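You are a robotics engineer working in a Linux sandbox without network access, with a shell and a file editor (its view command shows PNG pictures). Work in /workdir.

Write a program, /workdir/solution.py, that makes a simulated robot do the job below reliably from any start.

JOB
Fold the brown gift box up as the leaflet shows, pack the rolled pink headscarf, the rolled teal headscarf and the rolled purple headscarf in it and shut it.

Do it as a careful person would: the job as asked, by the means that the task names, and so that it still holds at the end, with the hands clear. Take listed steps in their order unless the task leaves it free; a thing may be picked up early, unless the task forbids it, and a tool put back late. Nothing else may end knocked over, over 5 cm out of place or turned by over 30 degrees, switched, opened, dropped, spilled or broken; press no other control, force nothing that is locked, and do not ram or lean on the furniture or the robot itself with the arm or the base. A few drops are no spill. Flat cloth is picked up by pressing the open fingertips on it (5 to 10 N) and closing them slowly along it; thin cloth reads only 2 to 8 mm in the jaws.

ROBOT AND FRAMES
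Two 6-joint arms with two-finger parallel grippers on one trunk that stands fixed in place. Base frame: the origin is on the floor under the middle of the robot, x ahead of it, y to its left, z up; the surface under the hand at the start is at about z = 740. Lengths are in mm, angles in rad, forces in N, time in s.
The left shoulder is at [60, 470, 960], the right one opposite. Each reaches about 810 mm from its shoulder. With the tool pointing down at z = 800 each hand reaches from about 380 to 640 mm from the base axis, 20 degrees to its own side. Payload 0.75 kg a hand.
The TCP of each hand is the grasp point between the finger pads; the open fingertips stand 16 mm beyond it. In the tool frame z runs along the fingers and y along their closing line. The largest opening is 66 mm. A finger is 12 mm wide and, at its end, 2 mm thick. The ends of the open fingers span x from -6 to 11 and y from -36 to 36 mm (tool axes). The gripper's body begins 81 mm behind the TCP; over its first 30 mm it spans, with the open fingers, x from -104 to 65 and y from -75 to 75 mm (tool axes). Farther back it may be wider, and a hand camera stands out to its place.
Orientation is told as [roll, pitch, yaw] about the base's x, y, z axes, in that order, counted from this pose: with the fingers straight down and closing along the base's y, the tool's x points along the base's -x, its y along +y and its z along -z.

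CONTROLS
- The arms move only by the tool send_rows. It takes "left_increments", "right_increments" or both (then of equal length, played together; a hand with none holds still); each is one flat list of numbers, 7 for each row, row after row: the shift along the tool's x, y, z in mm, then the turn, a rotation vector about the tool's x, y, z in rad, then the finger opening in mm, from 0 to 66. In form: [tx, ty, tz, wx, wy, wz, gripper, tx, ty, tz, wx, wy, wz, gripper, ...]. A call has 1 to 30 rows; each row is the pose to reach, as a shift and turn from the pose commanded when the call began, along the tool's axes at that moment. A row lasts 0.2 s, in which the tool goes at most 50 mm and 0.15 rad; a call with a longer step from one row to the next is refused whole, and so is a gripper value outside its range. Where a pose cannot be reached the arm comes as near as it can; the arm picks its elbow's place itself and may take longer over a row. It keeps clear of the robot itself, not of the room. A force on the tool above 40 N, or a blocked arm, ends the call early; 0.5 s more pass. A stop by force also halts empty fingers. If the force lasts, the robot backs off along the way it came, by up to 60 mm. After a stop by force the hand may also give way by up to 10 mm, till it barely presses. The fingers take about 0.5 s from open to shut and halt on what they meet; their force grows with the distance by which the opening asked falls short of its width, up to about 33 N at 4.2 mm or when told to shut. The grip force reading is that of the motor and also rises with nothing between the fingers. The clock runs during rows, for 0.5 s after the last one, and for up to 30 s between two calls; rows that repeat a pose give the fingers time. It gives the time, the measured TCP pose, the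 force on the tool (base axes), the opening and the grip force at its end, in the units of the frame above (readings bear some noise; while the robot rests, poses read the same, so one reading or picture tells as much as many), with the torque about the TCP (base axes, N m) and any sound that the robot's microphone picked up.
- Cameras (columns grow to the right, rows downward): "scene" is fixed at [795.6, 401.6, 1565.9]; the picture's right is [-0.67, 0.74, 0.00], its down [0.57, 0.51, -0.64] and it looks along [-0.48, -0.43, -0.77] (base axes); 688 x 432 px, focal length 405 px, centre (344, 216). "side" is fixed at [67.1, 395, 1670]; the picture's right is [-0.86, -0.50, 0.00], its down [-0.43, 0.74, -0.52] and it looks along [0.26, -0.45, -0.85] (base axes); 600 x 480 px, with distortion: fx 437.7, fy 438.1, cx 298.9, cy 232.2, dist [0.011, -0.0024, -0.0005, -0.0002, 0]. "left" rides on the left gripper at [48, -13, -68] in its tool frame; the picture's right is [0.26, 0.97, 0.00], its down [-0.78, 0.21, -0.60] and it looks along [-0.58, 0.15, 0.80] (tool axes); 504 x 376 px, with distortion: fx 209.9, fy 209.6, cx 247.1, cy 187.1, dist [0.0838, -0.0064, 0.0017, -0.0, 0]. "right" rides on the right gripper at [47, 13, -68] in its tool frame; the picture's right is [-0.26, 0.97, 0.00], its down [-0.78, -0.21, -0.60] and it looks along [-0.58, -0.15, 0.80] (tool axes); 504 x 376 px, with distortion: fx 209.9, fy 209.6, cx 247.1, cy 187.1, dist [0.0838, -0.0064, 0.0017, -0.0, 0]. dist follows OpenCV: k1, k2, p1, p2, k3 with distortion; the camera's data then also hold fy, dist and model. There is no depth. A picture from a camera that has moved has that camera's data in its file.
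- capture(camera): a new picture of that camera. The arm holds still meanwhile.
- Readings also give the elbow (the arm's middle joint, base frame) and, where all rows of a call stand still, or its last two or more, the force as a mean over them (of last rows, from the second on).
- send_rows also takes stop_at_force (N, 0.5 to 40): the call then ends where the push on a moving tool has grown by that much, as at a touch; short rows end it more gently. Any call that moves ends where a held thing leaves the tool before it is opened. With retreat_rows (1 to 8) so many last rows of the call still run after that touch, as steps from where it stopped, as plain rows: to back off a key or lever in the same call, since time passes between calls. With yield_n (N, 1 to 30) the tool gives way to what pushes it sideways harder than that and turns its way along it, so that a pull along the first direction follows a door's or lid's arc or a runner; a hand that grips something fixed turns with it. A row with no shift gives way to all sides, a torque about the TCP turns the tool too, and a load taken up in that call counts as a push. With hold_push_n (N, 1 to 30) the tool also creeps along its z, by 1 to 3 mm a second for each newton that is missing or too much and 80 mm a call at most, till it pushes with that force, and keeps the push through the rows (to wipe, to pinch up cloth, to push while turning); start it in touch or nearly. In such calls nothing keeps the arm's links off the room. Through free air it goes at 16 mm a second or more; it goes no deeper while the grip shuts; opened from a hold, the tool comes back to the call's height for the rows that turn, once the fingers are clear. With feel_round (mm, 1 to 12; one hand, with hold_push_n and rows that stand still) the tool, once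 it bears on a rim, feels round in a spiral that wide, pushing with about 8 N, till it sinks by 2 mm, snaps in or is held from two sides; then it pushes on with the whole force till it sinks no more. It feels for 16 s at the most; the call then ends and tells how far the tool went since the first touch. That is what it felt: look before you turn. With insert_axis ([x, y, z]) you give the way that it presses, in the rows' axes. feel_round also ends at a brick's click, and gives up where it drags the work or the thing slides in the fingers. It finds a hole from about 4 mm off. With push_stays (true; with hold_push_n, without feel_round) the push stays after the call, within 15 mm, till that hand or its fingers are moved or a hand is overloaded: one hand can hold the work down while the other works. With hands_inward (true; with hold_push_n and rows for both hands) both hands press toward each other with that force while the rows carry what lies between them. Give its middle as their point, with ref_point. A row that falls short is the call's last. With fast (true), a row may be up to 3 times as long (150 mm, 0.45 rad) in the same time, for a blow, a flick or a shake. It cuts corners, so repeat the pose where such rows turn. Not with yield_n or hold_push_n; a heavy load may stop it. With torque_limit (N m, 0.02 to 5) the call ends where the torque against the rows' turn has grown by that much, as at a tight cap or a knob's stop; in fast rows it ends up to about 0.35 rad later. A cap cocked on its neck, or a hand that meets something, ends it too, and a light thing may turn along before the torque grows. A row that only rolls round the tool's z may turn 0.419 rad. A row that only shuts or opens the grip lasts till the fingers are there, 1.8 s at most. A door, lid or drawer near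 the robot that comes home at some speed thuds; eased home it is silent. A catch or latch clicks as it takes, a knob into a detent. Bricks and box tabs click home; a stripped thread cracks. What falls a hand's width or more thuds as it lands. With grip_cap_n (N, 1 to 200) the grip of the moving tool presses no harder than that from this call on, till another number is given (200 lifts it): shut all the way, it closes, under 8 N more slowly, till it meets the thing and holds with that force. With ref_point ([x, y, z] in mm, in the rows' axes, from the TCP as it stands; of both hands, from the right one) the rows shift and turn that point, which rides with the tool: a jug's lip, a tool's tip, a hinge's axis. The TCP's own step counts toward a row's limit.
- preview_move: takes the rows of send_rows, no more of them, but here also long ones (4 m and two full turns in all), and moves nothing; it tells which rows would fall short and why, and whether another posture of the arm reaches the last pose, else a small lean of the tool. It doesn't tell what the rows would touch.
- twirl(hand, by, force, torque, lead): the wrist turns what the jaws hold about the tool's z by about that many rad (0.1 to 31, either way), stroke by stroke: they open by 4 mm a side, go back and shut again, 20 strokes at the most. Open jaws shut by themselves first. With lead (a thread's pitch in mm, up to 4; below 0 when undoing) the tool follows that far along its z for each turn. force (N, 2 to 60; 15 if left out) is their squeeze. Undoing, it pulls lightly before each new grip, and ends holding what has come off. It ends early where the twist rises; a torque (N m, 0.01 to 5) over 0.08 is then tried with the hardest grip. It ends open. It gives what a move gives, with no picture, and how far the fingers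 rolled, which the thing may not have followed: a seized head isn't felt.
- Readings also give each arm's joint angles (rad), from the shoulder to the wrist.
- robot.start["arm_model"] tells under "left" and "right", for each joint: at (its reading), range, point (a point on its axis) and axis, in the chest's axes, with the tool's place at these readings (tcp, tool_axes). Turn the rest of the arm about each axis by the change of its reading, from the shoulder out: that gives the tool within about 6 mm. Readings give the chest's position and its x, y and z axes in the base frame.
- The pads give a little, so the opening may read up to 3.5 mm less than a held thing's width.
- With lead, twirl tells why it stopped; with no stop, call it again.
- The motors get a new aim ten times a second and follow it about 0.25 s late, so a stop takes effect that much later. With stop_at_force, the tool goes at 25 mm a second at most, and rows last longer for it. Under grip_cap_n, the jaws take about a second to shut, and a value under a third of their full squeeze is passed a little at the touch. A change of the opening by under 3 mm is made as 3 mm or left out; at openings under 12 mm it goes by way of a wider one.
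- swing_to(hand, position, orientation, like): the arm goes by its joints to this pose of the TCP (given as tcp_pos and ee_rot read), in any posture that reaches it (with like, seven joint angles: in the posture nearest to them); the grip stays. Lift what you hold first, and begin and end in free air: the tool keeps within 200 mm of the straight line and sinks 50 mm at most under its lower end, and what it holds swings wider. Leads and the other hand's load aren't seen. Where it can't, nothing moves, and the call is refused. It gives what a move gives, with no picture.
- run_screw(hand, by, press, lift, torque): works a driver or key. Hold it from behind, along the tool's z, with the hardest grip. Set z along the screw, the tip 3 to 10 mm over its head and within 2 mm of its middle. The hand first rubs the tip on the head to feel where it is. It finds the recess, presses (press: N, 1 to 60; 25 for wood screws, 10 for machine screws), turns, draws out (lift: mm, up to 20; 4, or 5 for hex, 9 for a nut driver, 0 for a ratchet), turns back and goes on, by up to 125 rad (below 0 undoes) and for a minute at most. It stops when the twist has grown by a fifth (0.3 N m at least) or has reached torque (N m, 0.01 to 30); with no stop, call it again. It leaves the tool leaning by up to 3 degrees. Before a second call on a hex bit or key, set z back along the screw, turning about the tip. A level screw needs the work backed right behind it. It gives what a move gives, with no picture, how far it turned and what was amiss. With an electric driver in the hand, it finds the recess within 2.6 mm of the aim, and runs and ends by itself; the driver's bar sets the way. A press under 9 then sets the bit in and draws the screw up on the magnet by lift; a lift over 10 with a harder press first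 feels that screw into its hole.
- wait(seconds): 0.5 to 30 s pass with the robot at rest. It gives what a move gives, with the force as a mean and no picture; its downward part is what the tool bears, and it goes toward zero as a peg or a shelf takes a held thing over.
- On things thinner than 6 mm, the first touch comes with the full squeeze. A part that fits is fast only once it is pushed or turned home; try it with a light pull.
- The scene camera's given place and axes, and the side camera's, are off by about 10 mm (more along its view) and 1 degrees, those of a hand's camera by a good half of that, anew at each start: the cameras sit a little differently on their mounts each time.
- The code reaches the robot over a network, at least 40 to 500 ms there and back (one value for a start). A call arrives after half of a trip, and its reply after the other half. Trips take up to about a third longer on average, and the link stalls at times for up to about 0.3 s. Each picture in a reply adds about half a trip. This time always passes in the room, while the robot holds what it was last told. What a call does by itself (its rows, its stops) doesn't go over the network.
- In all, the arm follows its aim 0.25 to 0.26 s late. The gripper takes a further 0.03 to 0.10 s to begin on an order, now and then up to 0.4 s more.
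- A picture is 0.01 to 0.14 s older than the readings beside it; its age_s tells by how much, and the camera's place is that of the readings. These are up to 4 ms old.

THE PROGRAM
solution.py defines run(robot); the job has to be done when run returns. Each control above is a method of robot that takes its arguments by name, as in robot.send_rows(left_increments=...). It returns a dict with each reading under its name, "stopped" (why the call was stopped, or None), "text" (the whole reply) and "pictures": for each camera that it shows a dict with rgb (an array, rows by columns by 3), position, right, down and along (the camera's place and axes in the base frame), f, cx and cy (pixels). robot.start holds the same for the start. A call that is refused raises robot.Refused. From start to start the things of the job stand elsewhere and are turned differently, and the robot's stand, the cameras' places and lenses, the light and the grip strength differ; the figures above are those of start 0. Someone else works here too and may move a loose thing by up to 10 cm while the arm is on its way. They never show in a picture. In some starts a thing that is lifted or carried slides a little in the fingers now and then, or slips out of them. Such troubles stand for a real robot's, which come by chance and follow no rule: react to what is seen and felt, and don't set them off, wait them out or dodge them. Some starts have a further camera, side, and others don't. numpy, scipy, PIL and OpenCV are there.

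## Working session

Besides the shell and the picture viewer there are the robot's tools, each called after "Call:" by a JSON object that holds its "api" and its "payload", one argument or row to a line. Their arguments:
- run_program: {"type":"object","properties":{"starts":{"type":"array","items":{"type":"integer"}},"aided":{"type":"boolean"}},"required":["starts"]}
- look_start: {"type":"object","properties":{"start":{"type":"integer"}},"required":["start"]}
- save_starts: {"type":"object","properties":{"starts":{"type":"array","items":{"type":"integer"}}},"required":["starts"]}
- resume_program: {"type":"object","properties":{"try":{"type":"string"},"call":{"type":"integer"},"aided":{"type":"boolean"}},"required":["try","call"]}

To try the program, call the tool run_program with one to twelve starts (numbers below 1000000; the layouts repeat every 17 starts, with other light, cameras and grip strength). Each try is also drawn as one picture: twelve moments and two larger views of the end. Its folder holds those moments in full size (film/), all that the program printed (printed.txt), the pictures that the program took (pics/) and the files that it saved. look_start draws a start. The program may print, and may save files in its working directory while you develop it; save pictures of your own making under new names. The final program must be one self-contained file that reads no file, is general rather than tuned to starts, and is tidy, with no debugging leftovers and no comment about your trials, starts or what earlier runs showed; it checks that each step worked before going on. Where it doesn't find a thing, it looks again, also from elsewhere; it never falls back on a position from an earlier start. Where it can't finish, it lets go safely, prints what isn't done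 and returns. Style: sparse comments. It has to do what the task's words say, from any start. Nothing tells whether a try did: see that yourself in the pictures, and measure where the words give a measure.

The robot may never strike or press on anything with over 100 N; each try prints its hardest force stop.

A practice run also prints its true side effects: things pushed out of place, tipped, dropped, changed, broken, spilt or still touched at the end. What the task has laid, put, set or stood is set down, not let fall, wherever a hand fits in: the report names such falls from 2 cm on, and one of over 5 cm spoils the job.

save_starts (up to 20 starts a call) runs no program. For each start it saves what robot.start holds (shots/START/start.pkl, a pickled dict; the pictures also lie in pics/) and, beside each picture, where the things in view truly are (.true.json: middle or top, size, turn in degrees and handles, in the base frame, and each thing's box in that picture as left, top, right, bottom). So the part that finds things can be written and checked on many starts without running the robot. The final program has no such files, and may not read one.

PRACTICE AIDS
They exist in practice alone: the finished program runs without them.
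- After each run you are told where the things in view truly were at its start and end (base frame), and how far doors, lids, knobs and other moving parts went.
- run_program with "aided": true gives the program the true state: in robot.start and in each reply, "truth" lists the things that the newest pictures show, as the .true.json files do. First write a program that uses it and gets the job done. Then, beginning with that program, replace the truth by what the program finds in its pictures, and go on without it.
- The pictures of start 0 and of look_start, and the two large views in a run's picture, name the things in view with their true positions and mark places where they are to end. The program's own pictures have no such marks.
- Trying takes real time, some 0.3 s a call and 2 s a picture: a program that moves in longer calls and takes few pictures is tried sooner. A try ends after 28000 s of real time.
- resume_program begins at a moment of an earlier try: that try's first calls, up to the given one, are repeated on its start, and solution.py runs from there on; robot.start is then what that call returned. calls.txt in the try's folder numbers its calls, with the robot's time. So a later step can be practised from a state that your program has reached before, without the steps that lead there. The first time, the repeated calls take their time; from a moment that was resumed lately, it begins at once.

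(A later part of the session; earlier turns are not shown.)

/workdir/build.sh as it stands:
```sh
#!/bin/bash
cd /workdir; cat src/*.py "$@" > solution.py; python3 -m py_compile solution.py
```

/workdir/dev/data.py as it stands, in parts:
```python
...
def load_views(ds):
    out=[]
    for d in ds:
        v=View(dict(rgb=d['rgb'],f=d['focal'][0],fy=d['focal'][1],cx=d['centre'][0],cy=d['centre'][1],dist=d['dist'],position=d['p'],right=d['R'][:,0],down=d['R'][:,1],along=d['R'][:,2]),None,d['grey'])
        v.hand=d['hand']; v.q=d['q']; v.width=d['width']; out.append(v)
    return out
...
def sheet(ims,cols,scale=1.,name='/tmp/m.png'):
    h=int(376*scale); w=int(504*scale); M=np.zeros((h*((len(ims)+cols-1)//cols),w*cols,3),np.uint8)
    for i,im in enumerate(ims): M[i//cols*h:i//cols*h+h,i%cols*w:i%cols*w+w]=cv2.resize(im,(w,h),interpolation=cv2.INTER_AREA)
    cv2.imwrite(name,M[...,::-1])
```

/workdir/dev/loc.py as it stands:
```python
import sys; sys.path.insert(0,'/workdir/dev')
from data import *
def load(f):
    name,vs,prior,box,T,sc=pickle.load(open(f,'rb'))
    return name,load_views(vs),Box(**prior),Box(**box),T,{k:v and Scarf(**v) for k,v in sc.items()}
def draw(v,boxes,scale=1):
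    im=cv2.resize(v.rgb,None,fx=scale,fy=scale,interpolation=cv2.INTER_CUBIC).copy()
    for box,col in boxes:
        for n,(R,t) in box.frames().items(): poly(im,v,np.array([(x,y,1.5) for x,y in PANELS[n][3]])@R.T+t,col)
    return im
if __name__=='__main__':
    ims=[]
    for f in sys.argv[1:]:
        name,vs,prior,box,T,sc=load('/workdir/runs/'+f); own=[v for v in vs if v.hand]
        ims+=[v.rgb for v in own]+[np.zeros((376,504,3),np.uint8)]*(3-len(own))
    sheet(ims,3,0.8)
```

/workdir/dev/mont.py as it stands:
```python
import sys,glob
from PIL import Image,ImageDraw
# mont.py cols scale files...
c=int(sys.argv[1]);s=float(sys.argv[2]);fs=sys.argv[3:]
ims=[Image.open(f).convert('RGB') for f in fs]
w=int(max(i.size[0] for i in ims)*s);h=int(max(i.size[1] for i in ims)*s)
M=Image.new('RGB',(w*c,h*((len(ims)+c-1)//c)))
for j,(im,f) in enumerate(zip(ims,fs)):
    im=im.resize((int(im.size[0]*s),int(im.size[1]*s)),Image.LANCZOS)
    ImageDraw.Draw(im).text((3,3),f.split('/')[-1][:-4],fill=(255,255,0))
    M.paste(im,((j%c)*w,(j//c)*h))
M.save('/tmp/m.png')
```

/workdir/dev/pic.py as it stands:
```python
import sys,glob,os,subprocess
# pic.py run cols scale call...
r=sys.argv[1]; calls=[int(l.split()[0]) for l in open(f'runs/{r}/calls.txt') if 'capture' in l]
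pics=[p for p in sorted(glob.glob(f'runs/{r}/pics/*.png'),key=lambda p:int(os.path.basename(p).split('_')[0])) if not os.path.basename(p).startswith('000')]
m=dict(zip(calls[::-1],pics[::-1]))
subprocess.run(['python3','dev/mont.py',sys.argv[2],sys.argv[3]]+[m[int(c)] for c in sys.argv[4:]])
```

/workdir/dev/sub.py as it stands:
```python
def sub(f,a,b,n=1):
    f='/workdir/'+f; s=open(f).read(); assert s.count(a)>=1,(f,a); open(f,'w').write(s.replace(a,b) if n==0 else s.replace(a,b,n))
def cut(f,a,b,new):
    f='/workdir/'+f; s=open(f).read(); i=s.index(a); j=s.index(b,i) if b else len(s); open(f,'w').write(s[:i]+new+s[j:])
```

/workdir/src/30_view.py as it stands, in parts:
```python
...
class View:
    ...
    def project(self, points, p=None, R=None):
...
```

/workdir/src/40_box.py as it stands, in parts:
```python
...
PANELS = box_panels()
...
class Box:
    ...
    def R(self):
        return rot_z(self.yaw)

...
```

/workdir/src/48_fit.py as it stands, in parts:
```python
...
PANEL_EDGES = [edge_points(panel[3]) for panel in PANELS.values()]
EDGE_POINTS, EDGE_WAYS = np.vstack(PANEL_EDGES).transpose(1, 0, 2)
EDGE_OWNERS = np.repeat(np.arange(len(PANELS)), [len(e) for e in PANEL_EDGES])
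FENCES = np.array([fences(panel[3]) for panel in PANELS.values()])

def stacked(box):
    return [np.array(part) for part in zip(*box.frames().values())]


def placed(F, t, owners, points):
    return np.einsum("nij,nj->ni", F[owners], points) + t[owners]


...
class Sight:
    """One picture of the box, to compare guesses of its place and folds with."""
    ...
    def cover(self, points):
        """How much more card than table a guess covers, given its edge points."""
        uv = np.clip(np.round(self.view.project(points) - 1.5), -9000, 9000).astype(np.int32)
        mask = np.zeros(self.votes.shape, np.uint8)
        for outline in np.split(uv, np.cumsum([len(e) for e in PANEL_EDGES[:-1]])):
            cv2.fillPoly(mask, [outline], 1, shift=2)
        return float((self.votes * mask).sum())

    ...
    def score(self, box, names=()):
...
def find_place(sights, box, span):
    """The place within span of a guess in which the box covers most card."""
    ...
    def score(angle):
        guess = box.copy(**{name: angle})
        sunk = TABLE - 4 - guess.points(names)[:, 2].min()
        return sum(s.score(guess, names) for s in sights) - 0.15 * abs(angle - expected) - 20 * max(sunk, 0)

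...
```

```bash
cd /workdir; grep -v "^  [0-9]" runs/048_start0/printed.txt | cut -c1-170 | head -90
```

```text
gauge [ 7.3  5.6 -0.1] pi [29.7  8.4 84.2] te [ 2.6 -0.   0.3] pu [ 2.1 -1.4  4.3] leaf [645.6  64.7] -12
MARK s0 70
 L93 side+ 2v 0.71 [ 1.1 -1.6  0.1] {'side+': 16}  err [-0.3 -0.8  0.5] 
 L124 side+ 3v 0.70 [ 0.4 -0.1 -0.1] {'side+': 80, 'front ear+': -9, 'back ear+': -8}  err [ 0.  -0.5  0.6] 
MARK s1 125
 L215 base 3v 0.78 [-9.  -6.3 -6.3] {}  err [-0.8 -1.1  0.7] 
 L234 side- 2v 0.75 [ 1.3  1.6 -1.7] {'side-': 9}  err [-0.5 -0.6  0.4] 
 L262 side- 3v 0.72 [ 0.6 -1.3 -0.1] {'side-': 10}  err [-0.2 -1.2  0.3] 
 L298 side- 3v 0.64 [ 1.2  0.6 -0.1] {'side-': 80, 'front ear-': -13, 'back ear-': -12}  err [ 0.3 -1.2  0.3] 
MARK s2 299
  confirm 302 0.06 [52. 32. 10.]
  confirm 309 0.13 [-4. -2.  0.]
folding in the far front ear: the box has moved
 L326 front ear+ 3v 0.69 [-2.4  0.3 -0.2] {'front ear+': -9}  err [-0.5  0.5  0.6] 
  confirm 351 0.06 [24.  -8.   4.3]
  confirm 357 0.10 [-40.    0.  -11.5]
 L381 base 3v 0.78 [ 2.6 -0.3 -1.8] {}  err [-0.5  0.3  0.6] 
 L417 front ear+ 3v 0.71 [-7.4  0.7  0.4] {'front ear+': 58}  err [-1.2 -1.1  0.7] 
 L452 front ear+ 3v 0.72 [-9.7  3.8 -0.4] {'front ear+': 86}  err [-1.  -0.6  0.6] 
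MARK s3 453
 L489 back ear+ 3v 0.74 [-2.2  0.4 -0.6] {'back ear+': 82}  err [-0.4  1.   0.4] 
MARK s4 490
 L531 front ear- 3v 0.66 [1.  3.  0.7] {'front ear-': 81}  err [-0.7  0.3  0.4] 
MARK s5 532
 L565 base 3v 0.74 [-4.5 -2.8 -1. ] {}  err [-1.   0.2  0.5] 
 L600 back ear- 3v 0.69 [-0.5 -1.   0.2] {'back ear-': 81}  err [-0.  -0.3  0.6] 
MARK s6 601
 L625 top 2v 0.62 [ 1.5 -0.9 -0.2] {'top': 28, 'front ear-': 72}  err [0.2 0.4 0.3] 
 L653 top 3v 0.60 [-7.1 -3.1 -1.6] {'top': 55}  err [ 0.1 -2.2  0.6] 
MARK s7 654
 L686 base 3v 0.74 [-2.8  1.7 -0.8] {}  err [-0.9  0.3  0.5] 
 L731 front 2v 0.68 [ 2.3 -2.3 -0.2] {'front': 29, 'side-': 77, 'front ear-': 77}  err [-0.5 -0.2  0.3] 
 L810 front 3v 0.71 [-0.1  1.   0.1] {'front': 87, 'top': 81, 'inner': 98, 'side+': 90, 'front ear+': 90, 'side-': 89, 'front ear-': 90}  err [-0.6  1.   0.4] 
MARK s8 811
 L834 wing+ 2v 0.72 [3.5 2.7 1.1] {'wing+': 15}  err [-0.6  0.4  0.4] 
 L860 wing+ 3v 0.72 [-0.2  0.   0.4] {'wing+': 92}  err [-0.4  0.7  0.5] 
MARK s9 861
  confirm 864 0.07 [  0.   -6.  -10.7]
  confirm 871 0.16 [-22.   -6.   -7.2]
folding in the near wing: the box has moved
 L888 wing- 3v 0.71 [ 1.3 -0.1  0.3] {'wing-': 1}  err [ 0.3 -0.1  0.8] 
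  confirm 891 0.08 [ 2.  -4.  -9.3]
  confirm 897 0.26 [-22.   -8.   -7.9]
folding in the near wing: the box has moved
 L914 wing- 3v 0.74 [-0.6 -0.6 -0.1] {'wing-': 2}  err [-0.3 -0.7  0.7] {'top': (73, 80)}
  confirm 917 0.08 [  0.   -4.  -11.5]
 L948 base 3v 0.67 [ 2.6  5.9 -0.4] {'side+': 90}  err [-0.5  0.9  0.5] {'top': (72, 80)}
 L970 wing- 2v 0.73 [ 1.8  1.1 -0. ] {'wing-': 39}  err [1.5 2.1 0.7] {'top': (73, 80)}
 L1000 wing- 3v 0.73 [-0.8 -1.9 -0.1] {'wing-': 76}  err [ 0.1 -0.3  0.5] {'top': (72, 80)}
  confirm 1003 0.33 [34.  16.  10.7]
folding in the near wing: the box has moved
 L1019 wing- 3v 0.74 [ 0.6 -0.4  0.1] {'wing-': 76}  err [ 0.6 -0.7  0.6] {'top': (71, 80)}
  confirm 1022 0.32 [46. 18. 15.]
folding in the near wing: the box has moved
 L1038 wing- 3v 0.72 [-0.2  0.3  0. ] {'wing-': 76}  err [ 0.5 -0.5  0.6] {'top': (71, 80)}
  confirm 1041 0.32 [34. 18. 10.]
folding in the near wing: the box has moved
 L1057 wing- 3v 0.73 [-0.1  0.5  0. ] {'wing-': 76}  err [0.4 0.  0.6] {'top': (69, 80)}
 L1097 wing- 3v 0.74 [ 0.8 -0.4 -0.1] {'wing-': 91}  err [0.1 0.  0.4] {'top': (69, 80), 'wing-': (91, 98)}
MARK s10 1098
 L1118 flap 2v 0.75 [-3.4  0.2 -1.6] {'flap': 39, 'wing-': 96}  err [-0.3 -0.4  0.7] {'top': (69, 80)}
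 L1142 flap 3v 0.76 [-1.4  1.3 -0. ] {'flap': 48}  err [-0.6  0.4  0.2] {'top': (69, 80)}
MARK s11 1143
 L1172 lid 2v 0.59 [-1.2  5.6 -0.5] {'front': 85, 'back': 19, 'lid': -2, 'flap': 57, 'back ear-': 81, 'wing-': 89}  err [-1.   4.5  0.4] {'top': (69, 80), 'flap': (57, 48
 L1196 lid 3v 0.65 [ 2.5 -4.   0.4] {'back': 36, 'lid': 2, 'flap': 38}  err [0.2 0.7 1. ] {'top': (69, 80)}
MARK s12 1197
 L1237 base 3v 0.62 [-1.5  0.3 -0.5] {'top': 62, 'back ear-': 84}  err [-0.2  0.8  0.5] {'top': (62, 80)}
MARK s13 1238
  TROUBLE 1252 ['stopped in row 7 (right hand): the held thing left the tool; the commanded pose is now the measured one']
packing the teal headscarf: the headscarf is not in the fingers
 L1274 base 3v 0.62 [-0.3 -0.3  0.1] {'top': 58}  err [-0.6  0.5  0.6] {'top': (58, 80), 'inner': (105, 99)}
 L1320 base 3v 0.57 [ 1.1  0.1 -0.1] {'top': 52}  err [0.5 0.6 0.6] {'top': (52, 80), 'inner': (108, 99), 'flap': (34, 40)}
MARK s14 1321
 L1364 base 3v 0.59 [ 0.2 -0.7  0. ] {'top': 45}  err [ 0.7 -0.1  0.6] {'top': (45, 80), 'inner': (105, 99), 'flap': (33, 40)}
MARK s15 1365
 L1432 lid 3v 0.43 [0.9 2.1 0.1] {'top': 34, 'back': 85, 'lid': 7, 'flap': 19, 'wing+': 103, 'side-': 94, 'wing-': 100}  err [-2.6 -0.4  0.9] {'top': (34, 81), 'inner': (
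 L1465 lid 3v 0.25 [-2.  -1.5  1.3] {'top': 35, 'back': 86, 'lid': 5, 'flap': 75, 'wing-': 0}  err [-1.1  0.   1.2] {'top': (35, 81), 'inner': (108, 98), 'back': (86, 60)
 L1498 lid 3v 0.25 [-1.   0.9  0.6] {'front': 83, 'back': 91, 'lid': 1, 'flap': 76, 'back ear+': 90, 'wing+': 103, 'back ear-': 59, 'wing-': 4}  err [-0.1  2.5  0.5] {'fr
looking at the box: the box is not in sight
 L1533 lid 3v 0.31 [-2.7  0.5  1.1] {'top': 35, 'back': 86, 'lid': 6, 'flap': 52, 'wing-': 0}  err [-1.8  0.1  1. ] {'top': (35, 81), 'inner': (109, 98), 'back': (86, 60)
 L1566 lid 3v 0.29 [-3.8 -1.5  1.5] {'top': 35, 'back': 87, 'lid': 5, 'flap': 51, 'side-': 93, 'wing-': 0}  err [-2.5  0.5  1. ] {'top': (35, 81), 'inner': (106, 98), 'ba
 L1599 lid 3v 0.24 [-2.9 -2.2  1.1] {'top': 36, 'back': 90, 'lid': 1, 'flap': 72, 'back ear+': 58, 'wing+': 100, 'wing-': 0}  err [-1.5 -0.4  1.3] {'top': (36, 81), 'inne
looking at the box: the box is not in sight
 L1634 lid 3v 0.26 [-0.7 -2.3  1.5] {'top': 34, 'back': 87, 'lid': 4, 'flap': 72, 'wing+': 99, 'side-': 92, 'wing-': 0}  err [-1.2 -0.3  0.8] {'top': (34, 81), 'inner': (
 L1667 lid 3v 0.23 [-0.5 -2.6  2.2] {'top': 36, 'back': 90, 'lid': 1, 'flap': 75, 'wing+': 99, 'wing-': 0}  err [-0.6 -0.1  1. ] {'top': (36, 81), 'inner': (105, 98), 'ba
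 L1700 lid 3v 0.29 [-6.5 -1.8  1.4] {'top': 36, 'back': 87, 'lid': 4, 'flap': 52, 'side+': 85, 'back ear+': 93, 'side-': 95, 'back ear-': 55, 'wing-': 108}  err [-4.6  0.
looking at the box: the box is not in sight
GIVE UP shutting the lid looking at the box failed
```

```bash
cd /workdir; awk '/MARK s15/,/L1432/' runs/048_start0/printed.txt | cut -c1-220; awk '/MARK s13/,/MARK s14/' runs/048_start0/printed.txt | cut -c1-200 | head -8; sed -n '1,200p' runs/048_start0/log.txt >/dev/null; ls runs/048_start0/pics | wc -l
```

```text
MARK s15 1365
  1373 close 10 (0, 1) [-0.   0.7 -0.7] w0.0/0 g24 F[-5.1 -4.8 26.4] [392.0, -63.0] -3.0  {}
  1384 140 w66.0/66 g0 F[ 2.9 -1.2  2.5] d[0.2 0.6] H[-0.1 -3.7 24.9] [392.0, -63.0] -3.0  {'front': 90.5, 'back': 90.5, 'lid': 50.8, 'back ear+': 90.0, 'back ear-': 90.0}
  1406 tucked L[-4.  12.6  0.9] w0.0/0 g24 F[ -2.4 -11.1  10.8] [395.0, -62.0] -3.0  {'flap': 57.3, 'back': 86.6, 'lid': 84.6, 'wing+': 90.4}
  1410 off w52.1/52 g1 F[-0.5  0.4  2.4] [396.0, -61.0] -3.0  {'flap': 48.2, 'front': 89.5}
  1418 pressed w0.0/0 g24 F[ 1.2  1.7 15.9] [396.0, -61.0] -3.0  {'top': 80.7, 'flap': -27.7, 'back': 89.0, 'inner': 98.3, 'lid': 90.4}
 L1432 lid 3v 0.43 [0.9 2.1 0.1] {'top': 34, 'back': 85, 'lid': 7, 'flap': 19, 'wing+': 103, 'side-': 94, 'wing-': 100}  err [-2.6 -0.4  0.9] {'top': (34, 81), 'inner': (107, 98), 'back': (85, 52), 'lid': (7, 55), 'flap'
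MARK s13 1238
  1248 grasp teal right [0, 0, 1] w41.2/0 g12 F[-1.2  0.  -0.2] [391.0, -64.0] -3.0  {}
  TROUBLE 1252 ['stopped in row 7 (right hand): the held thing left the tool; the commanded pose is now the measured one']
packing the teal headscarf: the headscarf is not in the fingers
 L1274 base 3v 0.62 [-0.3 -0.3  0.1] {'top': 58}  err [-0.6  0.5  0.6] {'top': (58, 80), 'inner': (105, 99)}
  1284 grasp teal right [0, 0, 1] w41.2/0 g13 F[ 1.4 -0.6  1.3] [391.0, -64.0] -3.0  {}
  1293 carried w41.2/0 g12 F[0.3 0.2 0.2] [391.0, -64.0] -3.0  {}
  1300 put w41.2/0 g12 F[-1.5 -1.3  0.3] [391.0, -64.0] -3.0  {}
740
```

```bash
cd /workdir; awk '$1>=1366 && $1<=1420' runs/048_start0/log.txt | sed 's/q5=[0-9.]*//g' | cut -c1-170
```

```text
1366 t2708 l tip[348.  -21.6 880.7] m7.3 o14 F[-0.4  1.7 -0.3] w66.0 g0  | r tip[ 398.2 -124.   817.6] m346.5 o8 F[-2.  -1.3  1.4] w0.0 g24  
1367 t2709 l tip[348.3 -22.1 881.4] m6.4 o13 F[-0.9  2.8  1.2] w66.0 g0  | r tip[ 397.  -123.5  819. ] m2.1 o14 F[ 1.4  1.  -0.9] w0.0 g24  
1369 t2711 l tip[348.2 -21.9 881.3] m6.6 o14 F[-0.4  1.6  0. ] w66.0 g0  | r tip[ 396.  -124.7  796. ] m24.8 o8 F[-2.3 -2.7  3.5] w0.0 g24  
1370 t2712 l tip[348.2 -21.9 881.3] m6.6 o14 F[-1.5  1.5 -0.4] w66.0 g0  | r tip[ 396.4 -124.   796. ] m1.0 o21 F[-3.8 -4.5 23.5] w0.0 g24  
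1371 t2713 l tip[348.1 -21.8 880.2] m7.6 o15 F[-1.1  2.   0.3] w66.0 g0  | r tip[ 393.3 -126.2  794.4] m4.3 o15 F[ 1.1 -0.5 13.9] w0.0 g24  
1372 t2714 l tip[348.1 -21.8 880.2] m7.6 o15 F[-0.8  1.5  0.4] w66.0 g0  | r tip[ 394.1 -126.5  794.5] m4.2 o27 F[-5.1 -4.8 26.4] w0.0 g24  
1374 t2721 l tip[412.9 210.2 822. ] m261.6 o3 F[0.4 0.6 0.6] w5.3 g0  | r tip[ 393.7 -126.2  794.3] m4.3 o26 F[-5.9 -4.4 27.7] w0.0 g24  
1375 t2723 l tip[411.6 163.9 817.5] m48.1 o10 F[-1.8  0.7  1.1] w5.3 g0  | r tip[ 394.4 -125.8  794.8] m3.4 o27 F[-5.7 -4.6 28.6] w0.0 g24  
1376 t2725 l tip[409.4 138.  855.8] m45.3 o22 F[-1.1  0.8 -1.8] w5.0 g0  | r tip[ 394.6 -126.   794.9] m3.4 o27 F[-0.4 -1.9 24.5] w0.0 g24  
1377 t2726 l tip[404.9  82.9 891.3] m64.5 o10 F[-2.6  2.   0.4] w5.0 g0  | r tip[ 394.4 -126.2  794.8] m3.7 o26 F[-0.5 -2.3 23.5] w0.0 g24  
1378 t2728 l tip[404.2  27.7 895.3] m57.8 o14 F[-3.   2.3  0.6] w5.0 g0  | r tip[ 394.4 -126.2  794.8] m3.7 o28 F[ 1.  -2.5 26.1] w0.0 g24  
1379 t2729 l tip[401.    0.9 887.2] m28.3 o14 F[-2.   3.5  1.4] w5.0 g0  | r tip[ 394.4 -126.2  794.8] m3.7 o28 F[ 2.3 -3.8 25.4] w0.0 g24  
1380 t2731 l tip[404.3   8.  829.3] m61.5 o10 F[-1.8  2.6  3.5] w66.0 g0  | r tip[ 393.9 -126.4  794.4] m4.3 o26 F[ 1.3 -3.1 24.3] w0.0 g24  
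1381 t2732 l tip[404.5   1.6 807.4] m24.7 o9 F[-1.5  2.8  4.2] w66.0 g0  | r tip[ 394.6 -126.3  794.7] m3.8 o27 F[-0.3 -3.1 24.4] w0.0 g24  
1382 t2733 l tip[404.2   3.3 803.5] m2.6 o12 F[ 2.9 -1.2  2.5] w66.0 g0  | r tip[ 394.2 -125.9  794.7] m3.7 o26 F[-0.1 -3.7 24.9] w0.0 g24  
1385 t2735 l tip[403.9   4.1 802.2] m1.3 o13 F[ 3.5 -1.2  2.1] w66.0 g0  | r tip[ 394.1 -125.8  794.5] m0.3 o9 F[-3.2 -3.4  4.9] w0.0 g24  
1386 t2736 l tip[403.9   4.1 802.2] m1.3 o13 F[ 2.7 -1.5  2. ] w66.0 g0  | r tip[ 394.7 -126.5  799.6] m5.0 o17 F[ 1.6  0.8 -1.9] w0.0 g24  
1387 t2738 l tip[404.1   3.9 803.4] m1.8 o12 F[ 2.4 -1.1  2. ] w66.0 g0  | r tip[ 392.9 -172.8  835.6] m57.8 o11 F[ 2.8  0.2 -2.5] w0.0 g25  
1388 t2739 l tip[403.   -5.8 797.2] m12.5 o12 F[-3.5  4.2  3.1] w52.1 g0  | r tip[ 392.8 -172.7  836.4] m2.4 o11 F[ 1.9  1.  -1.7] w0.0 g24  
1389 t2741 l tip[403.3  -6.  796.7] m2.1 o12 F[-2.2  4.8  2.6] w52.1 g0  | r tip[ 392.  -151.2  862.4] m34.9 o17 F[-0.5 -0.2 -1. ] w0.0 g24  
1390 t2743 l tip[403.8  -6.4 797.3] m2.4 o12 F[-1.3  2.9  1.9] w52.1 g0  | r tip[ 396.1 -129.9  844.7] m29.4 o12 F[-2.7 -2.1  1.1] w0.0 g24  
1391 t2744 l tip[403.8  -8.1 796.9] m2.1 o22 F[ 3.  -1.5  0.2] w52.1 g0  | r tip[ 395.6 -128.2  843.1] m4.7 o12 F[-2.5 -2.1  0.6] w0.0 g24  
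1392 t2745 l tip[400.3 -10.1 796.3] m3.1 o23 F[ 3.7 -1.2 -0.1] w52.1 g0  | r tip[ 396.4 -124.4  839.2] m5.4 o11 F[-1.7 -3.9  2.3] w0.0 g24  
1393 t2746 l tip[398.9  -9.3 796.9] m3.5 o20 F[ 2.9 -2.3 -0.7] w52.1 g1  | r tip[ 396.4 -124.3  838.5] m1.2 o9 F[ 2.6  0.4 -0.2] w0.0 g25  
1394 t2747 l tip[398.6  -9.3 795.6] m4.0 o15 F[ 2.3 -1.7  0.3] w52.1 g0  | r tip[ 395.7 -124.7  837.9] m0.7 o10 F[0.6 0.1 1. ] w0.0 g25  
1395 t2748 l tip[398.2  -7.7 794.5] m4.4 o23 F[-1.1  3.   0.1] w52.1 g1  | r tip[ 395.2 -120.4  834.1] m6.2 o13 F[-1.1 -3.9  2.5] w0.0 g24  
1396 t2749 l tip[399.1  -8.3 795.3] m3.4 o24 F[-2.2  3.8 -0.7] w52.5 g1  | r tip[ 396.1 -120.3  833.5] m1.5 o10 F[-2.7 -3.1  1.5] w0.0 g24  
1397 t2750 l tip[400.8  -8.2 795.9] m1.7 o21 F[ 0.5  1.2 -2. ] w52.5 g1  | r tip[ 397.4 -121.2  833.3] m1.4 o16 F[ 1.  -1.  -0.5] w0.0 g24  
1398 t2751 l tip[401.1  -7.5 795.5] m1.4 o23 F[2.  2.7 0.7] w52.5 g2  | r tip[ 397.3 -118.4  831.3] m3.6 o16 F[-2.5 -6.3  2.5] w0.0 g24  
1399 t2752 l tip[401.3  -6.9 796. ] m1.1 o30 F[1.4 7.  1.7] w53.1 g3  | r tip[ 398.8 -117.5  829.3] m2.9 o20 F[ -5.1 -12.2   5.3] w0.0 g24  
1400 t2753 l tip[401.3  -4.8 794.5] m4.1 o29 F[-2.3 10.2  0.5] w53.1 g3  | r tip[ 398.9 -116.9  824.2] m4.5 o17 F[ 1.6 -5.7  3.9] w0.0 g24  
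1401 t2754 l tip[400.5  -5.6 794.5] m2.9 o29 F[-4.5 11.4  3.4] w53.1 g3  | r tip[ 396.9 -118.   820.2] m0.8 o16 F[-0.5 -7.8  2.8] w0.0 g24  
1402 t2755 l tip[400.9  -6.4 793.1] m4.0 o30 F[-4.7 12.4  1.5] w53.1 g4  | r tip[ 397.  -119.6  814.1] m6.8 o14 F[-0.5 -8.6  4.7] w0.0 g24  
1403 t2756 l tip[402.   -6.2 792.4] m3.8 o31 F[-2.4 11.2 -0.2] w53.1 g3  | r tip[ 397.6 -120.9  807.7] m6.3 o14 F[ 1.  -8.   3.2] w0.0 g24  
1404 t2757 l tip[403.   -6.  791.5] m4.0 o32 F[-4.  12.6  0.9] w53.5 g4  | r tip[ 398.2 -121.   804. ] m3.1 o13 F[ -2.4 -11.1  10.8] w0.0 g24  
1407 t2758 l tip[403.3  -4.7 790.1] m2.0 o6 F[-0.5  0.1  2.6] w52.1 g0  | r tip[ 398.5 -120.8  803.4] m0.8 o12 F[-0.2 -0.7  0.2] w0.0 g25  
1408 t2760 l tip[403.2  -4.8 790.2] m1.9 o6 F[-0.5  0.4  2.4] w52.1 g1  | r tip[ 398.5 -151.1  819.2] m33.9 o13 F[ 2.3  1.5 -1.5] w0.0 g24  
1411 t2763 l tip[403.   -5.1 790.3] m1.6 o6 F[-0.5  0.7  2.8] w52.5 g0  | r tip[ 394.6 -100.7  835.4] m53.0 o10 F[-2.6 -2.5  0.8] w0.0 g24  
1412 t2764 l tip[402.7  -4.8 789.1] m2.8 o7 F[-0.6 -0.1  1.5] w52.5 g0  | r tip[ 400.5 -103.6  815.6] m21.9 o2 F[0.2 1.2 2. ] w0.0 g24  
1413 t2765 l tip[402.7  -4.8 789.1] m2.8 o7 F[-0.1 -0.5  1.2] w52.1 g0  | r tip[395.5 -98.5 803.1] m11.2 o3 F[ 0.3 -0.4  6. ] w0.0 g24  
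1414 t2766 l tip[402.7  -4.8 789.1] m2.8 o7 F[-0.1 -0.3 -0.3] w52.1 g0  | r tip[ 403.2 -100.4  801.3] m7.3 o6 F[-1.3  0.3  9.5] w0.0 g25  
1415 t2767 l tip[402.7  -4.8 789.1] m2.8 o7 F[0.4 0.9 0.5] w52.1 g0  | r tip[399.4 -99.5 801.2] m9.4 o15 F[ 1.7  1.4 14.1] w0.0 g24  
1416 t2768 l tip[402.3  -4.3 788.5] m3.7 o8 F[-0.9  0.1  0.9] w52.1 g0  | r tip[ 399.3 -102.6  799.1] m6.1 o18 F[ 1.2  1.7 15.9] w0.0 g24  
1419 t2771 l tip[402.2  18.7 833.8] m51.1 o24 F[ 3.3 -4.4  0.1] w52.1 g0  | r tip[ 398.9 -103.7  796.7] m3.6 o16 F[ 1.2  0.6 14.8] w0.0 g24  
1420 t2772 l tip[402.4  18.5 835. ] m4.7 o22 F[ 3.7 -3.5 -1.1] w52.1 g0  | r tip[ 398.8 -103.   798.7] m2.4 o10 F[-0.5 -0.6  3.7] w0.0 g24  
```

```bash
cd /workdir; python3 dev/pic.py 048_start0 3 0.9 1383 1384 1405 1406 1409 1410
```

```text
(no output)
```

View /tmp/m.png

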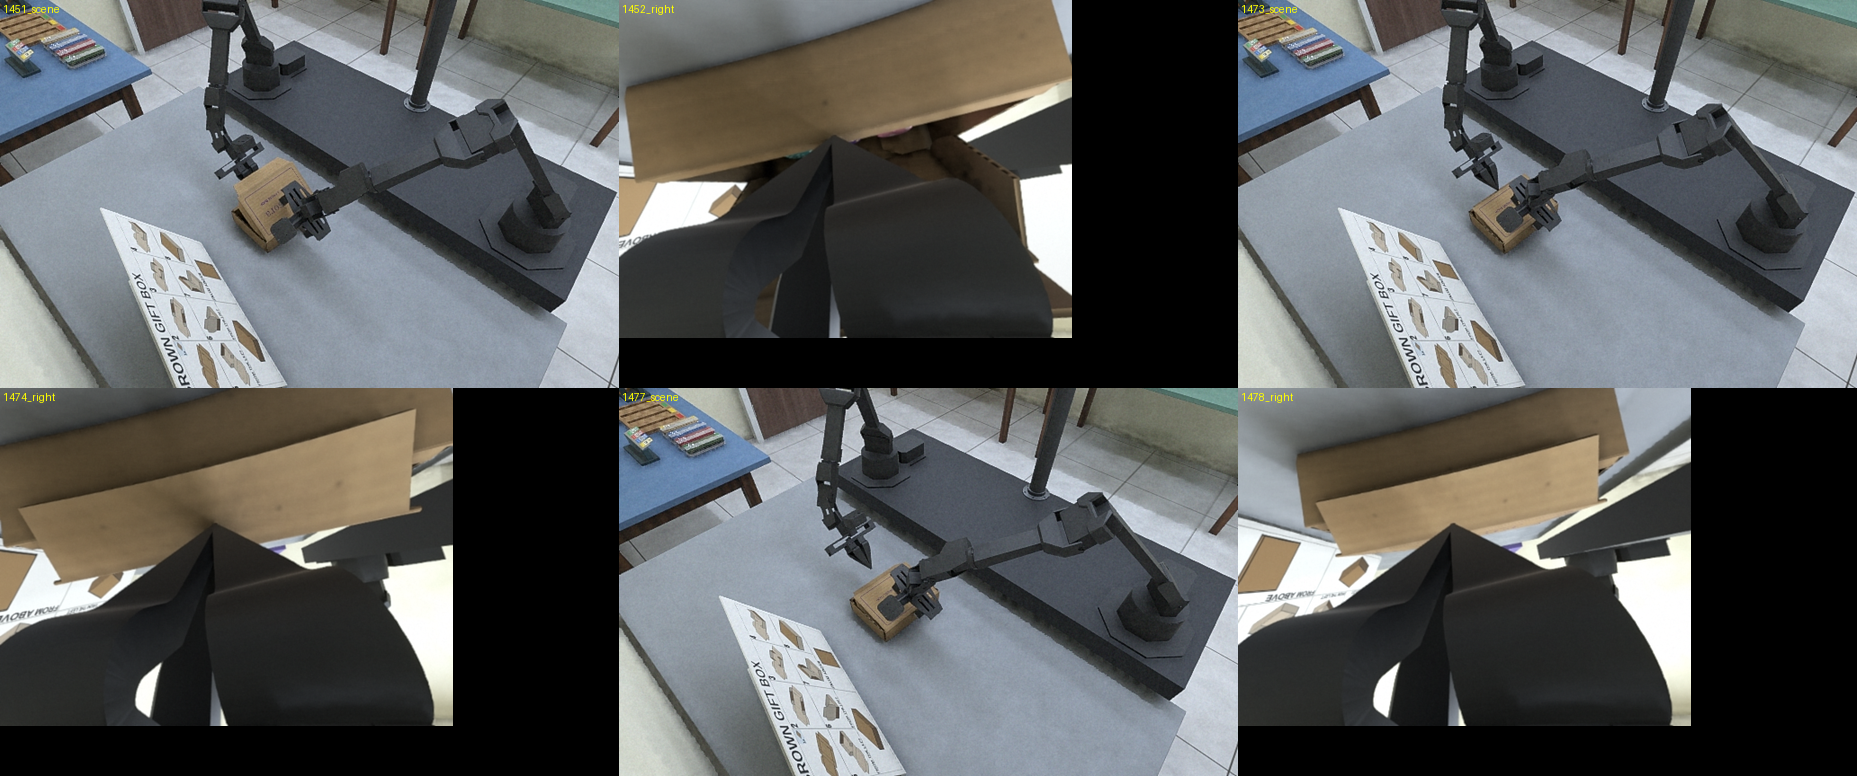

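```bash
cd /workdir; ./build.sh; cat > dev/con.py <<'EOF'
from loc import *
ims=[]
for f in sys.argv[1:]:
    vs,b=pickle.load(open('/workdir/runs/'+f,'rb')); v=load_views(vs)[0]; b=Box(**b); s=Sight(v)
    F,t=stacked(b); P=placed(F,t,EDGE_OWNERS,EDGE_POINTS)
    uv = np.clip(np.round(v.project(P) - 1.5), -9000, 9000).astype(np.int32); mask = np.zeros(s.votes.shape, np.uint8)
    for o in np.split(uv, np.cumsum([len(e) for e in PANEL_EDGES[:-1]])): cv2.fillPoly(mask, [o], 1, shift=2)
    ims+=[draw(v,[(b,(255,0,0))]), np.dstack([(s.votes+1)*127,mask*200,mask*0]).astype(np.uint8)]
sheet(ims,4,.75)
EOF
python3 dev/con.py 048_start0/con0309.pkl 048_start0/con0897.pkl 048_start0/con1003.pkl 048_start1/con0820.pkl
```

```text
(no output)
```

View /tmp/m.png

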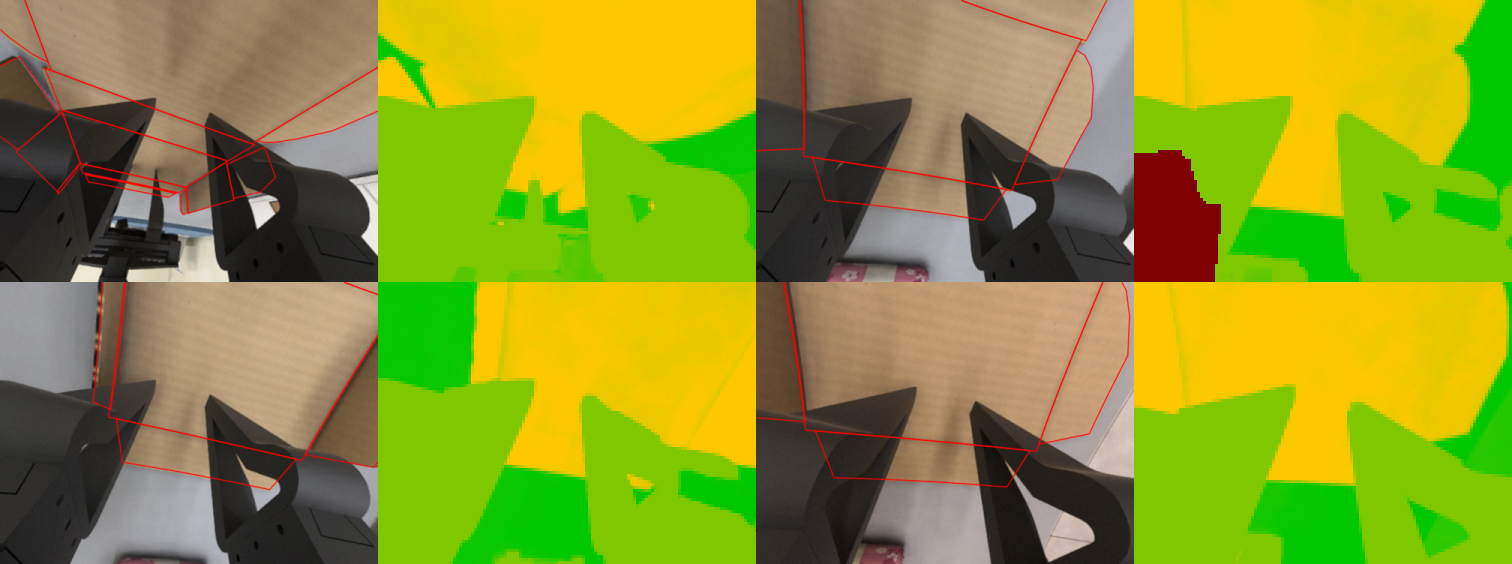

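```bash
cd /workdir; cat > /tmp/e.py <<'EOF'
import sys; sys.path.insert(0,'/workdir/dev')
from sub import *
f='src/48_fit.py'
cut(f,'        uv = np.clip(np.round(self.view.project(points)','        return float((self.votes','''        uv = np.round(self.view.project(points) - 1.5).clip(-3e4, 3e4).astype(np.int32)
        ahead = (points - self.view.p) @ self.view.R[:, 2] > 6
        mask = np.zeros(self.votes.shape, np.uint8)
        for own in EDGE_SPANS:
            if ahead[own].sum() > 2:
                cv2.fillPoly(mask, [uv[own][ahead[own]]], 1, shift=2)
''')
sub(f,'FENCES =','EDGE_SPANS = [np.flatnonzero(EDGE_OWNERS == i) for i in range(len(PANELS))]\nFENCES =')
EOF
python3 /tmp/e.py; ./build.sh; cat > dev/con.py <<'EOF'
from loc import *
G=[];H=[]; r=np.random.default_rng(0)
for f in sorted(f for a in sys.argv[1:] for f in glob.glob(f'/workdir/runs/{a}/con*.pkl')):
    vs,b=pickle.load(open(f,'rb')); v=load_views(vs)[0]; b=Box(**b); s=Sight(v)
    gain=lambda b:(s.score(find_place([s],b,32))-s.score(b))/np.abs(s.votes).sum()
    G.append(gain(b)); 
    if G[-1]>.02: print(f[-24:],round(G[-1],3))
    H.append([gain(Box(b.x+d*np.cos(a),b.y+d*np.sin(a),b.yaw,b.angles)) for d in (15,30,60) for a in r.uniform(0,7,2)])
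np.set_printoptions(precision=3); print(np.sort(G)[::-4]); print(np.percentile(np.array(H).reshape(-1,3,2).transpose(1,0,2).reshape(3,-1),[5,20,50],axis=1))
EOF
python3 dev/con.py '048*'; awk '$1>=770 && $1<=779 || $1>=866 && $1<=869' runs/048_start1/log.txt | cut -c1-200; grep -v "^  [0-9]\|confirm" runs/048_start1/printed.txt | cut -c1-130 | head -48
```

```text
[0.017 0.007 0.003 0.003 0.002 0.002 0.001 0.001 0.001 0.001 0.001 0.    0.    0.    0.   ]
[[0.003 0.007 0.033]
 [0.012 0.02  0.082]
 [0.033 0.075 0.175]]
771 t1432 l tip[399.1 192.9 743.8] m2.0 o18 F[-0.6 -1.8 23.2] w35.7 g0 q5=0.56 | r tip[291.  152.2 756.6] m597.7 o17 F[-2.4 -5.1  1.7] w66.1 g0 q5=0.77 
772 t1433 l tip[399.1 192.9 743.8] m1.9 o18 F[-1.1 -2.3 21.2] w35.7 g0 q5=0.56 | r tip[300.1 152.2 745.6] m24.7 o12 F[-3.9 -9.   7.7] w66.1 g0 q5=0.74 
773 t1434 l tip[399.1 192.9 743.8] m1.9 o18 F[-1.4 -1.5 22.9] w35.7 g0 q5=0.56 | r tip[295.  157.  749.9] m3.2 o22 F[-1.  -4.6  0.9] w66.1 g0 q5=0.75 
774 t1435 l tip[399.1 192.9 743.8] m1.9 o18 F[-1.7 -1.1 22.3] w35.7 g0 q5=0.56 | r tip[298.7 155.7 746.5] m2.9 o23 F[ 1.8  1.9 -0.2] w66.1 g0 q5=0.73 
775 t1436 l tip[399.1 192.9 743.8] m1.9 o18 F[-0.6 -1.4 22.1] w35.7 g0 q5=0.56 | r tip[295.5 155.6 748.4] m1.4 o27 F[-1.6 -2.2  0.1] w66.1 g0 q5=0.75 
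776 t1438 l tip[399.  193.  743.5] m2.2 o30 F[ 6.3 -1.7 20.1] w35.7 g0 q5=0.56 | r tip[301.9 155.5 744.3] m7.0 o84 F[-18.3 -10.2   9.8] w66.1 g0 q5=0.78 
777 t1440 l tip[401.  193.  744.6] m2.5 o34 F[ 1.3 -0.2  3.9] w35.7 g0 q5=0.55 | r tip[304.5 156.1 755.6] m11.1 o108 F[ 1.6  3.5 -0.5] w66.1 g0 q5=0.77 stopped in row 7 (right hand): the arm was block
778 t1441 l tip[401.  192.8 744.7] m0.2 o0 F[-0.4  0.2  6.1] w35.7 g0 q5=0.55 | r tip[304.5 156.1 755.6] m11.1 o108 F[ 1.3  2.4 -0.2] w66.1 g0 q5=0.77 
779 t1442 l tip[401.  192.8 744.7] m0.2 o0 F[-0.3  0.6  6.1] w35.7 g0 q5=0.55 | r tip[303.3 153.  748.5] m8.0 o8 F[-0.8 -1.8  2.6] w65.8 g0 q5=0.78 
866 t1651 l tip[398.5 192.2 744.1] m2.8 o23 F[-3.  -0.6 24. ] w35.7 g0 q5=0.56 | r tip[298.2 153.9 746.2] m2.8 o28 F[ 3.4  5.7 -1.1] w66.1 g0 q5=0.75 
867 t1652 l tip[398.9 192.1 744.3] m2.5 o23 F[-2.1 -1.2 24.6] w35.7 g0 q5=0.56 | r tip[297.5 153.5 746.7] m2.9 o24 F[-0.1  0.8 -0.1] w66.1 g0 q5=0.75 
868 t1654 l tip[398.2 192.2 743.9] m3.1 o34 F[ 3.8 -0.1 27.6] w35.7 g0 q5=0.56 | r tip[303.6 152.9 743.9] m7.5 o83 F[-17.   -7.2   7.3] w66.1 g0 q5=0.77 
869 t1656 l tip[400.2 192.2 744.8] m1.6 o37 F[0.9 0.3 3.5] w35.7 g0 q5=0.56 | r tip[306.2 153.7 756.4] m12.2 o108 F[1.3 3.  0. ] w66.1 g0 q5=0.81 stopped in row 9 (right hand): the arm was blocked (ha
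gauge [ 0.4 -2.8 -0.2] pi [0.5 0.1 1.1] te [ 0.6 -1.3 -4.7] pu [-3.3  0.3  0.3] leaf [658.8 -20.3] -15
MARK s0 70
 L93 side+ 2v 0.79 [-0.1 -0.6  0.1] {'side+': 16}  err [ 0.1 -0.5  0.1] 
 L124 side+ 3v 0.66 [-0.8 -2.  -0.1] {'side+': 78}  err [-0.2 -1.6 -0.1] 
MARK s1 125
 L145 side- 2v 0.74 [-0.5  1.9  0.2] {'side-': 19}  err [-0.3  0.6  0. ] 
 L178 side- 3v 0.64 [ 1.  -1.4  0.1] {'side-': 79, 'front ear-': -11, 'back ear-': -11}  err [ 0.8 -0.9  0.1] 
MARK s2 179
 L214 base 3v 0.67 [25.1  3.8 15.2] {}  err [-0.3 -0.2  0.1] 
 L250 front ear+ 3v 0.65 [-4.   0.9  0.7] {'front ear+': 81}  err [-0.3 -2.5  0. ] 
MARK s3 251
 L289 base 3v 0.71 [ 7.2 -7.2  8.5] {}  err [-0.4 -0.2 -0. ] 
 L326 back ear+ 3v 0.75 [-6.6 -1.5 -1. ] {'back ear+': 80}  err [-0.9  0.   0.1] 
MARK s4 327
 L364 front ear- 3v 0.66 [3.  0.3 0.4] {'front ear-': 78}  err [-0.4  0.1  0. ] 
MARK s5 365
 L402 back ear- 3v 0.70 [4.3 0.6 0.4] {'back ear-': 83}  err [ 0.4 -0.   0.3] 
MARK s6 403
 L448 top 2v 0.64 [-2.4 -2.4  0.3] {'top': 11, 'front ear-': 67}  err [-2.4 -0.1  0.1] 
 L476 top 3v 0.66 [-3.8 -1.  -1.4] {'top': 50, 'inner': 5}  err [-1.  -1.1 -0. ] 
MARK s7 477
rolling the front wall in: the box has moved
 L506 front 3v 0.66 [-2.1 -3.4 -0.3] {'front': 1}  err [-1.  -0.9  0.1] 
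 L540 base 3v 0.67 [13.5  4.3  3.5] {}  err [-0.5 -0.1  0.1] 
 L560 front 2v 0.66 [-1.1 -1.5  0.2] {'front': 26, 'inner': 9, 'side-': 74, 'front ear-': 78}  err [-1.6 -0.6  0.2] 
  TROUBLE 620 ['stopped in row 1 (right hand): the held thing left the tool; the commanded pose is now the measured one']
  TROUBLE 626 ['stopped in row 1 (right hand): the held thing left the tool; the commanded pose is now the measured one']
  TROUBLE 628 ['stopped in row 1 (right hand): the held thing left the tool; the commanded pose is now the measured one']
 L660 front 3v 0.58 [3.  0.2 0.1] {'front': 88, 'inner': 18, 'side+': 90, 'side-': 86}  err [-0.1  0.2  0.2] {'top': (48, 80), 'in
MARK s8 661
 L713 wing+ 2v 0.70 [ 1.4 -0.5  0.5] {'front': 94, 'wing+': 16}  err [ 0.5 -0.1  0.1] {'top': (48, 80), 'inner': (15, 99), 'front 
 L743 wing+ 3v 0.71 [-0.2  0.2  0.1] {'wing+': 93}  err [-0.1  0.1 -0. ] {'top': (49, 80), 'inner': (12, 99), 'front ear+': (81, 9
MARK s9 744
folding in the near wing: the box has moved
 L763 wing- 3v 0.76 [0.  0.4 0.2] {'wing-': 0}  err [-0.   0.4  0.2] {'front': (95, 90), 'top': (51, 80), 'inner': (12, 99), 'fron
  TROUBLE 777 ['stops so far: 1', 'stopped in row 7 (right hand): the arm was blocked (hand on something outside); the commanded p
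folding in the near wing: stopped in row 7 (right hand): the arm was blocked (hand on something outside); the commanded pose is no
 L798 wing- 3v 0.74 [3.4 0.7 0.5] {'wing-': 1}  err [0.  0.2 0.3] {'front': (95, 90), 'top': (53, 80), 'inner': (10, 99), 'front e
folding in the near wing: the box has moved
 L817 wing- 3v 0.77 [0.2 0.1 0. ] {'wing-': 1}  err [0.2 0.3 0.3] {'front': (95, 90), 'top': (53, 80), 'inner': (9, 99), 'front ea
folding in the near wing: the box has moved
 L836 wing- 3v 0.74 [-0.   0.3 -0. ] {'wing-': 1}  err [0.2 0.6 0.3] {'top': (54, 80), 'inner': (9, 99), 'front ear+': (81, 90), '
folding in the near wing: the box has moved
 L855 wing- 3v 0.78 [-0.3 -0.2 -0. ] {'wing-': 1}  err [-0.1  0.4  0.3] {'front': (95, 90), 'top': (55, 80), 'inner': (7, 99), 'fr
  TROUBLE 869 ['stops so far: 2', 'stopped in row 9 (right hand): the arm was blocked (hand on something outside); the commanded p
folding in the near wing: stopped in row 9 (right hand): the arm was blocked (hand on something outside); the commanded pose is no
 L890 wing- 3v 0.76 [2.4 0.1 0.2] {'wing-': 2}  err [-0.3  0.5  0.4] {'top': (56, 80), 'inner': (7, 99), 'front ear+': (80, 90), '
folding in the near wing: the box has moved
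```

```bash
cd /workdir; grep -h "dragged" -A1 runs/048_start?/printed.txt | cut -c1-120 | grep -v "^--"; awk '/L560/,/L660/' runs/048_start1/printed.txt | grep -v TROUBLE | cut -c1-210; cat runs/04[678]*/log.txt | grep -o " o[0-9]* " | sort | uniq -c | sort -k2.2n | awk '{sub("o","",$2); if ($2+0>=70) printf "%s:%s ", $2,$1}'
```

```text
  199 dragged to [398. -25.   0.] lag [-1.2  1.4 -0.4 -0.8] [382.0, -36.0] -7.0  {}
 L215 base 3v 0.78 [-9.  -6.3 -6.3] {}  err [-0.8 -1.1  0.7] 
  365 dragged to [392.  -5.   0.] lag [ 0.3 -3.9 -2.6 -2.4] [388.0, -11.0] -2.0  {}
 L381 base 3v 0.78 [ 2.6 -0.3 -1.8] {}  err [-0.5  0.3  0.6] 
  548 dragged to [398. -25.   0.] lag [ 0.3 -1.6 -2.2 -3.1] [393.0, -28.0] -1.0  {}
 L565 base 3v 0.74 [-4.5 -2.8 -1. ] {}  err [-1.   0.2  0.5] 
  671 dragged to [398. -25.   0.] lag [ 1.5  0.6 -0.5  2.7] [389.0, -30.0] -1.0  {}
 L686 base 3v 0.74 [-2.8  1.7 -0.8] {}  err [-0.9  0.3  0.5] 
  931 dragged to [398. -65.   0.] lag [-1.5 -0.  -3.  -2.8] [396.0, -64.0] -1.0  {}
 L948 base 3v 0.67 [ 2.6  5.9 -0.4] {'side+': 90}  err [-0.5  0.9  0.5] {'top': (72, 80)}
  198 dragged to [398. -25.   0.] lag [-2.7  1.9 -2.2  0.3] [420.0, -20.0] 16.0  {}
 L214 base 3v 0.67 [25.1  3.8 15.2] {}  err [-0.3 -0.2  0.1] 
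  272 dragged to [398. -25.   0.] lag [-0.6  0.5 -3.5 -1.1] [414.0, -20.0] 8.0  {}
 L289 base 3v 0.71 [ 7.2 -7.2  8.5] {}  err [-0.4 -0.2 -0. ] 
  524 dragged to [398. -25.   0.] lag [-3.7  0.5  3.3  2.1] [404.0, -24.0] 4.0  {}
 L540 base 3v 0.67 [13.5  4.3  3.5] {}  err [-0.5 -0.1  0.1] 
 L560 front 2v 0.66 [-1.1 -1.5  0.2] {'front': 26, 'inner': 9, 'side-': 74, 'front ear-': 78}  err [-1.6 -0.6  0.2] 
  568 roll [ 0  0 -1] -1 w65.8/66 g0 F[-2.6 -1.8  1.5] d[-0.5 -0.4] H[-1.3  1.6 32. ] [412.0, -19.0] 4.0  {}
  623 rolled tips [-26.3  24.3   2.   28.2] w28.1/28 g4 F[-7.6 -4.7  0.5] d[0.3 0.2] H[ 2.5 -3.7 20.9] [413.0, -19.0] 4.0  {'top': 97.2, 'inner': 47.4, 'front': 89.5, 'front ear+': 89.6, 'front ear-': 89.6, 'si
  637 squeezed tips [-8.1 12.8  4.8 15.8] w12.8/0 g30 F[ 1.7 -2.8  1.7] d[ 0.8 -0.3] H[-0.5 -0.2 23.1] [414.0, -19.0] 4.0  {'inner': 110.6, 'front': 90.5, 'top': 69.4}
  639 down 0 0 tips [-8.8 14.8  0.6 15.9] w9.0/0 g33 F[ 2.5  2.2 -1.2] d[ 0.8 -0.2] H[-0.8 -1.9 23.1] [414.0, -19.0] 4.0  {}
  641 down 12 0 tips [-8.9 13.9  0.4 15.1] w9.0/0 g33 F[-2.3 -2.2 16.6] d[ 0.8 -0.2] H[-0.3 -1.2 21.7] [414.0, -19.0] 4.0  {}
  643 down 18 2 tips [-9.1 12.7  3.2 15.5] w12.2/0 g33 F[-4.4 -5.7 21.9] d[1.2 0.2] H[ 0.6 -2.  21.6] [414.0, -19.0] 4.0  {'inner': 100.5, 'top': 80.0}
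 L660 front 3v 0.58 [3.  0.2 0.1] {'front': 88, 'inner': 18, 'side+': 90, 'side-': 86}  err [-0.1  0.2  0.2] {'top': (48, 80), 'inner': (18, 99), 'front ear+': (81, 90), 'front ear-': (82, 90)}
259:1 76:1 79:1 83:1 95:1 74:2 78:2 84:2 70:3 108:4 75:4 72:14 73:17 71:19 
```

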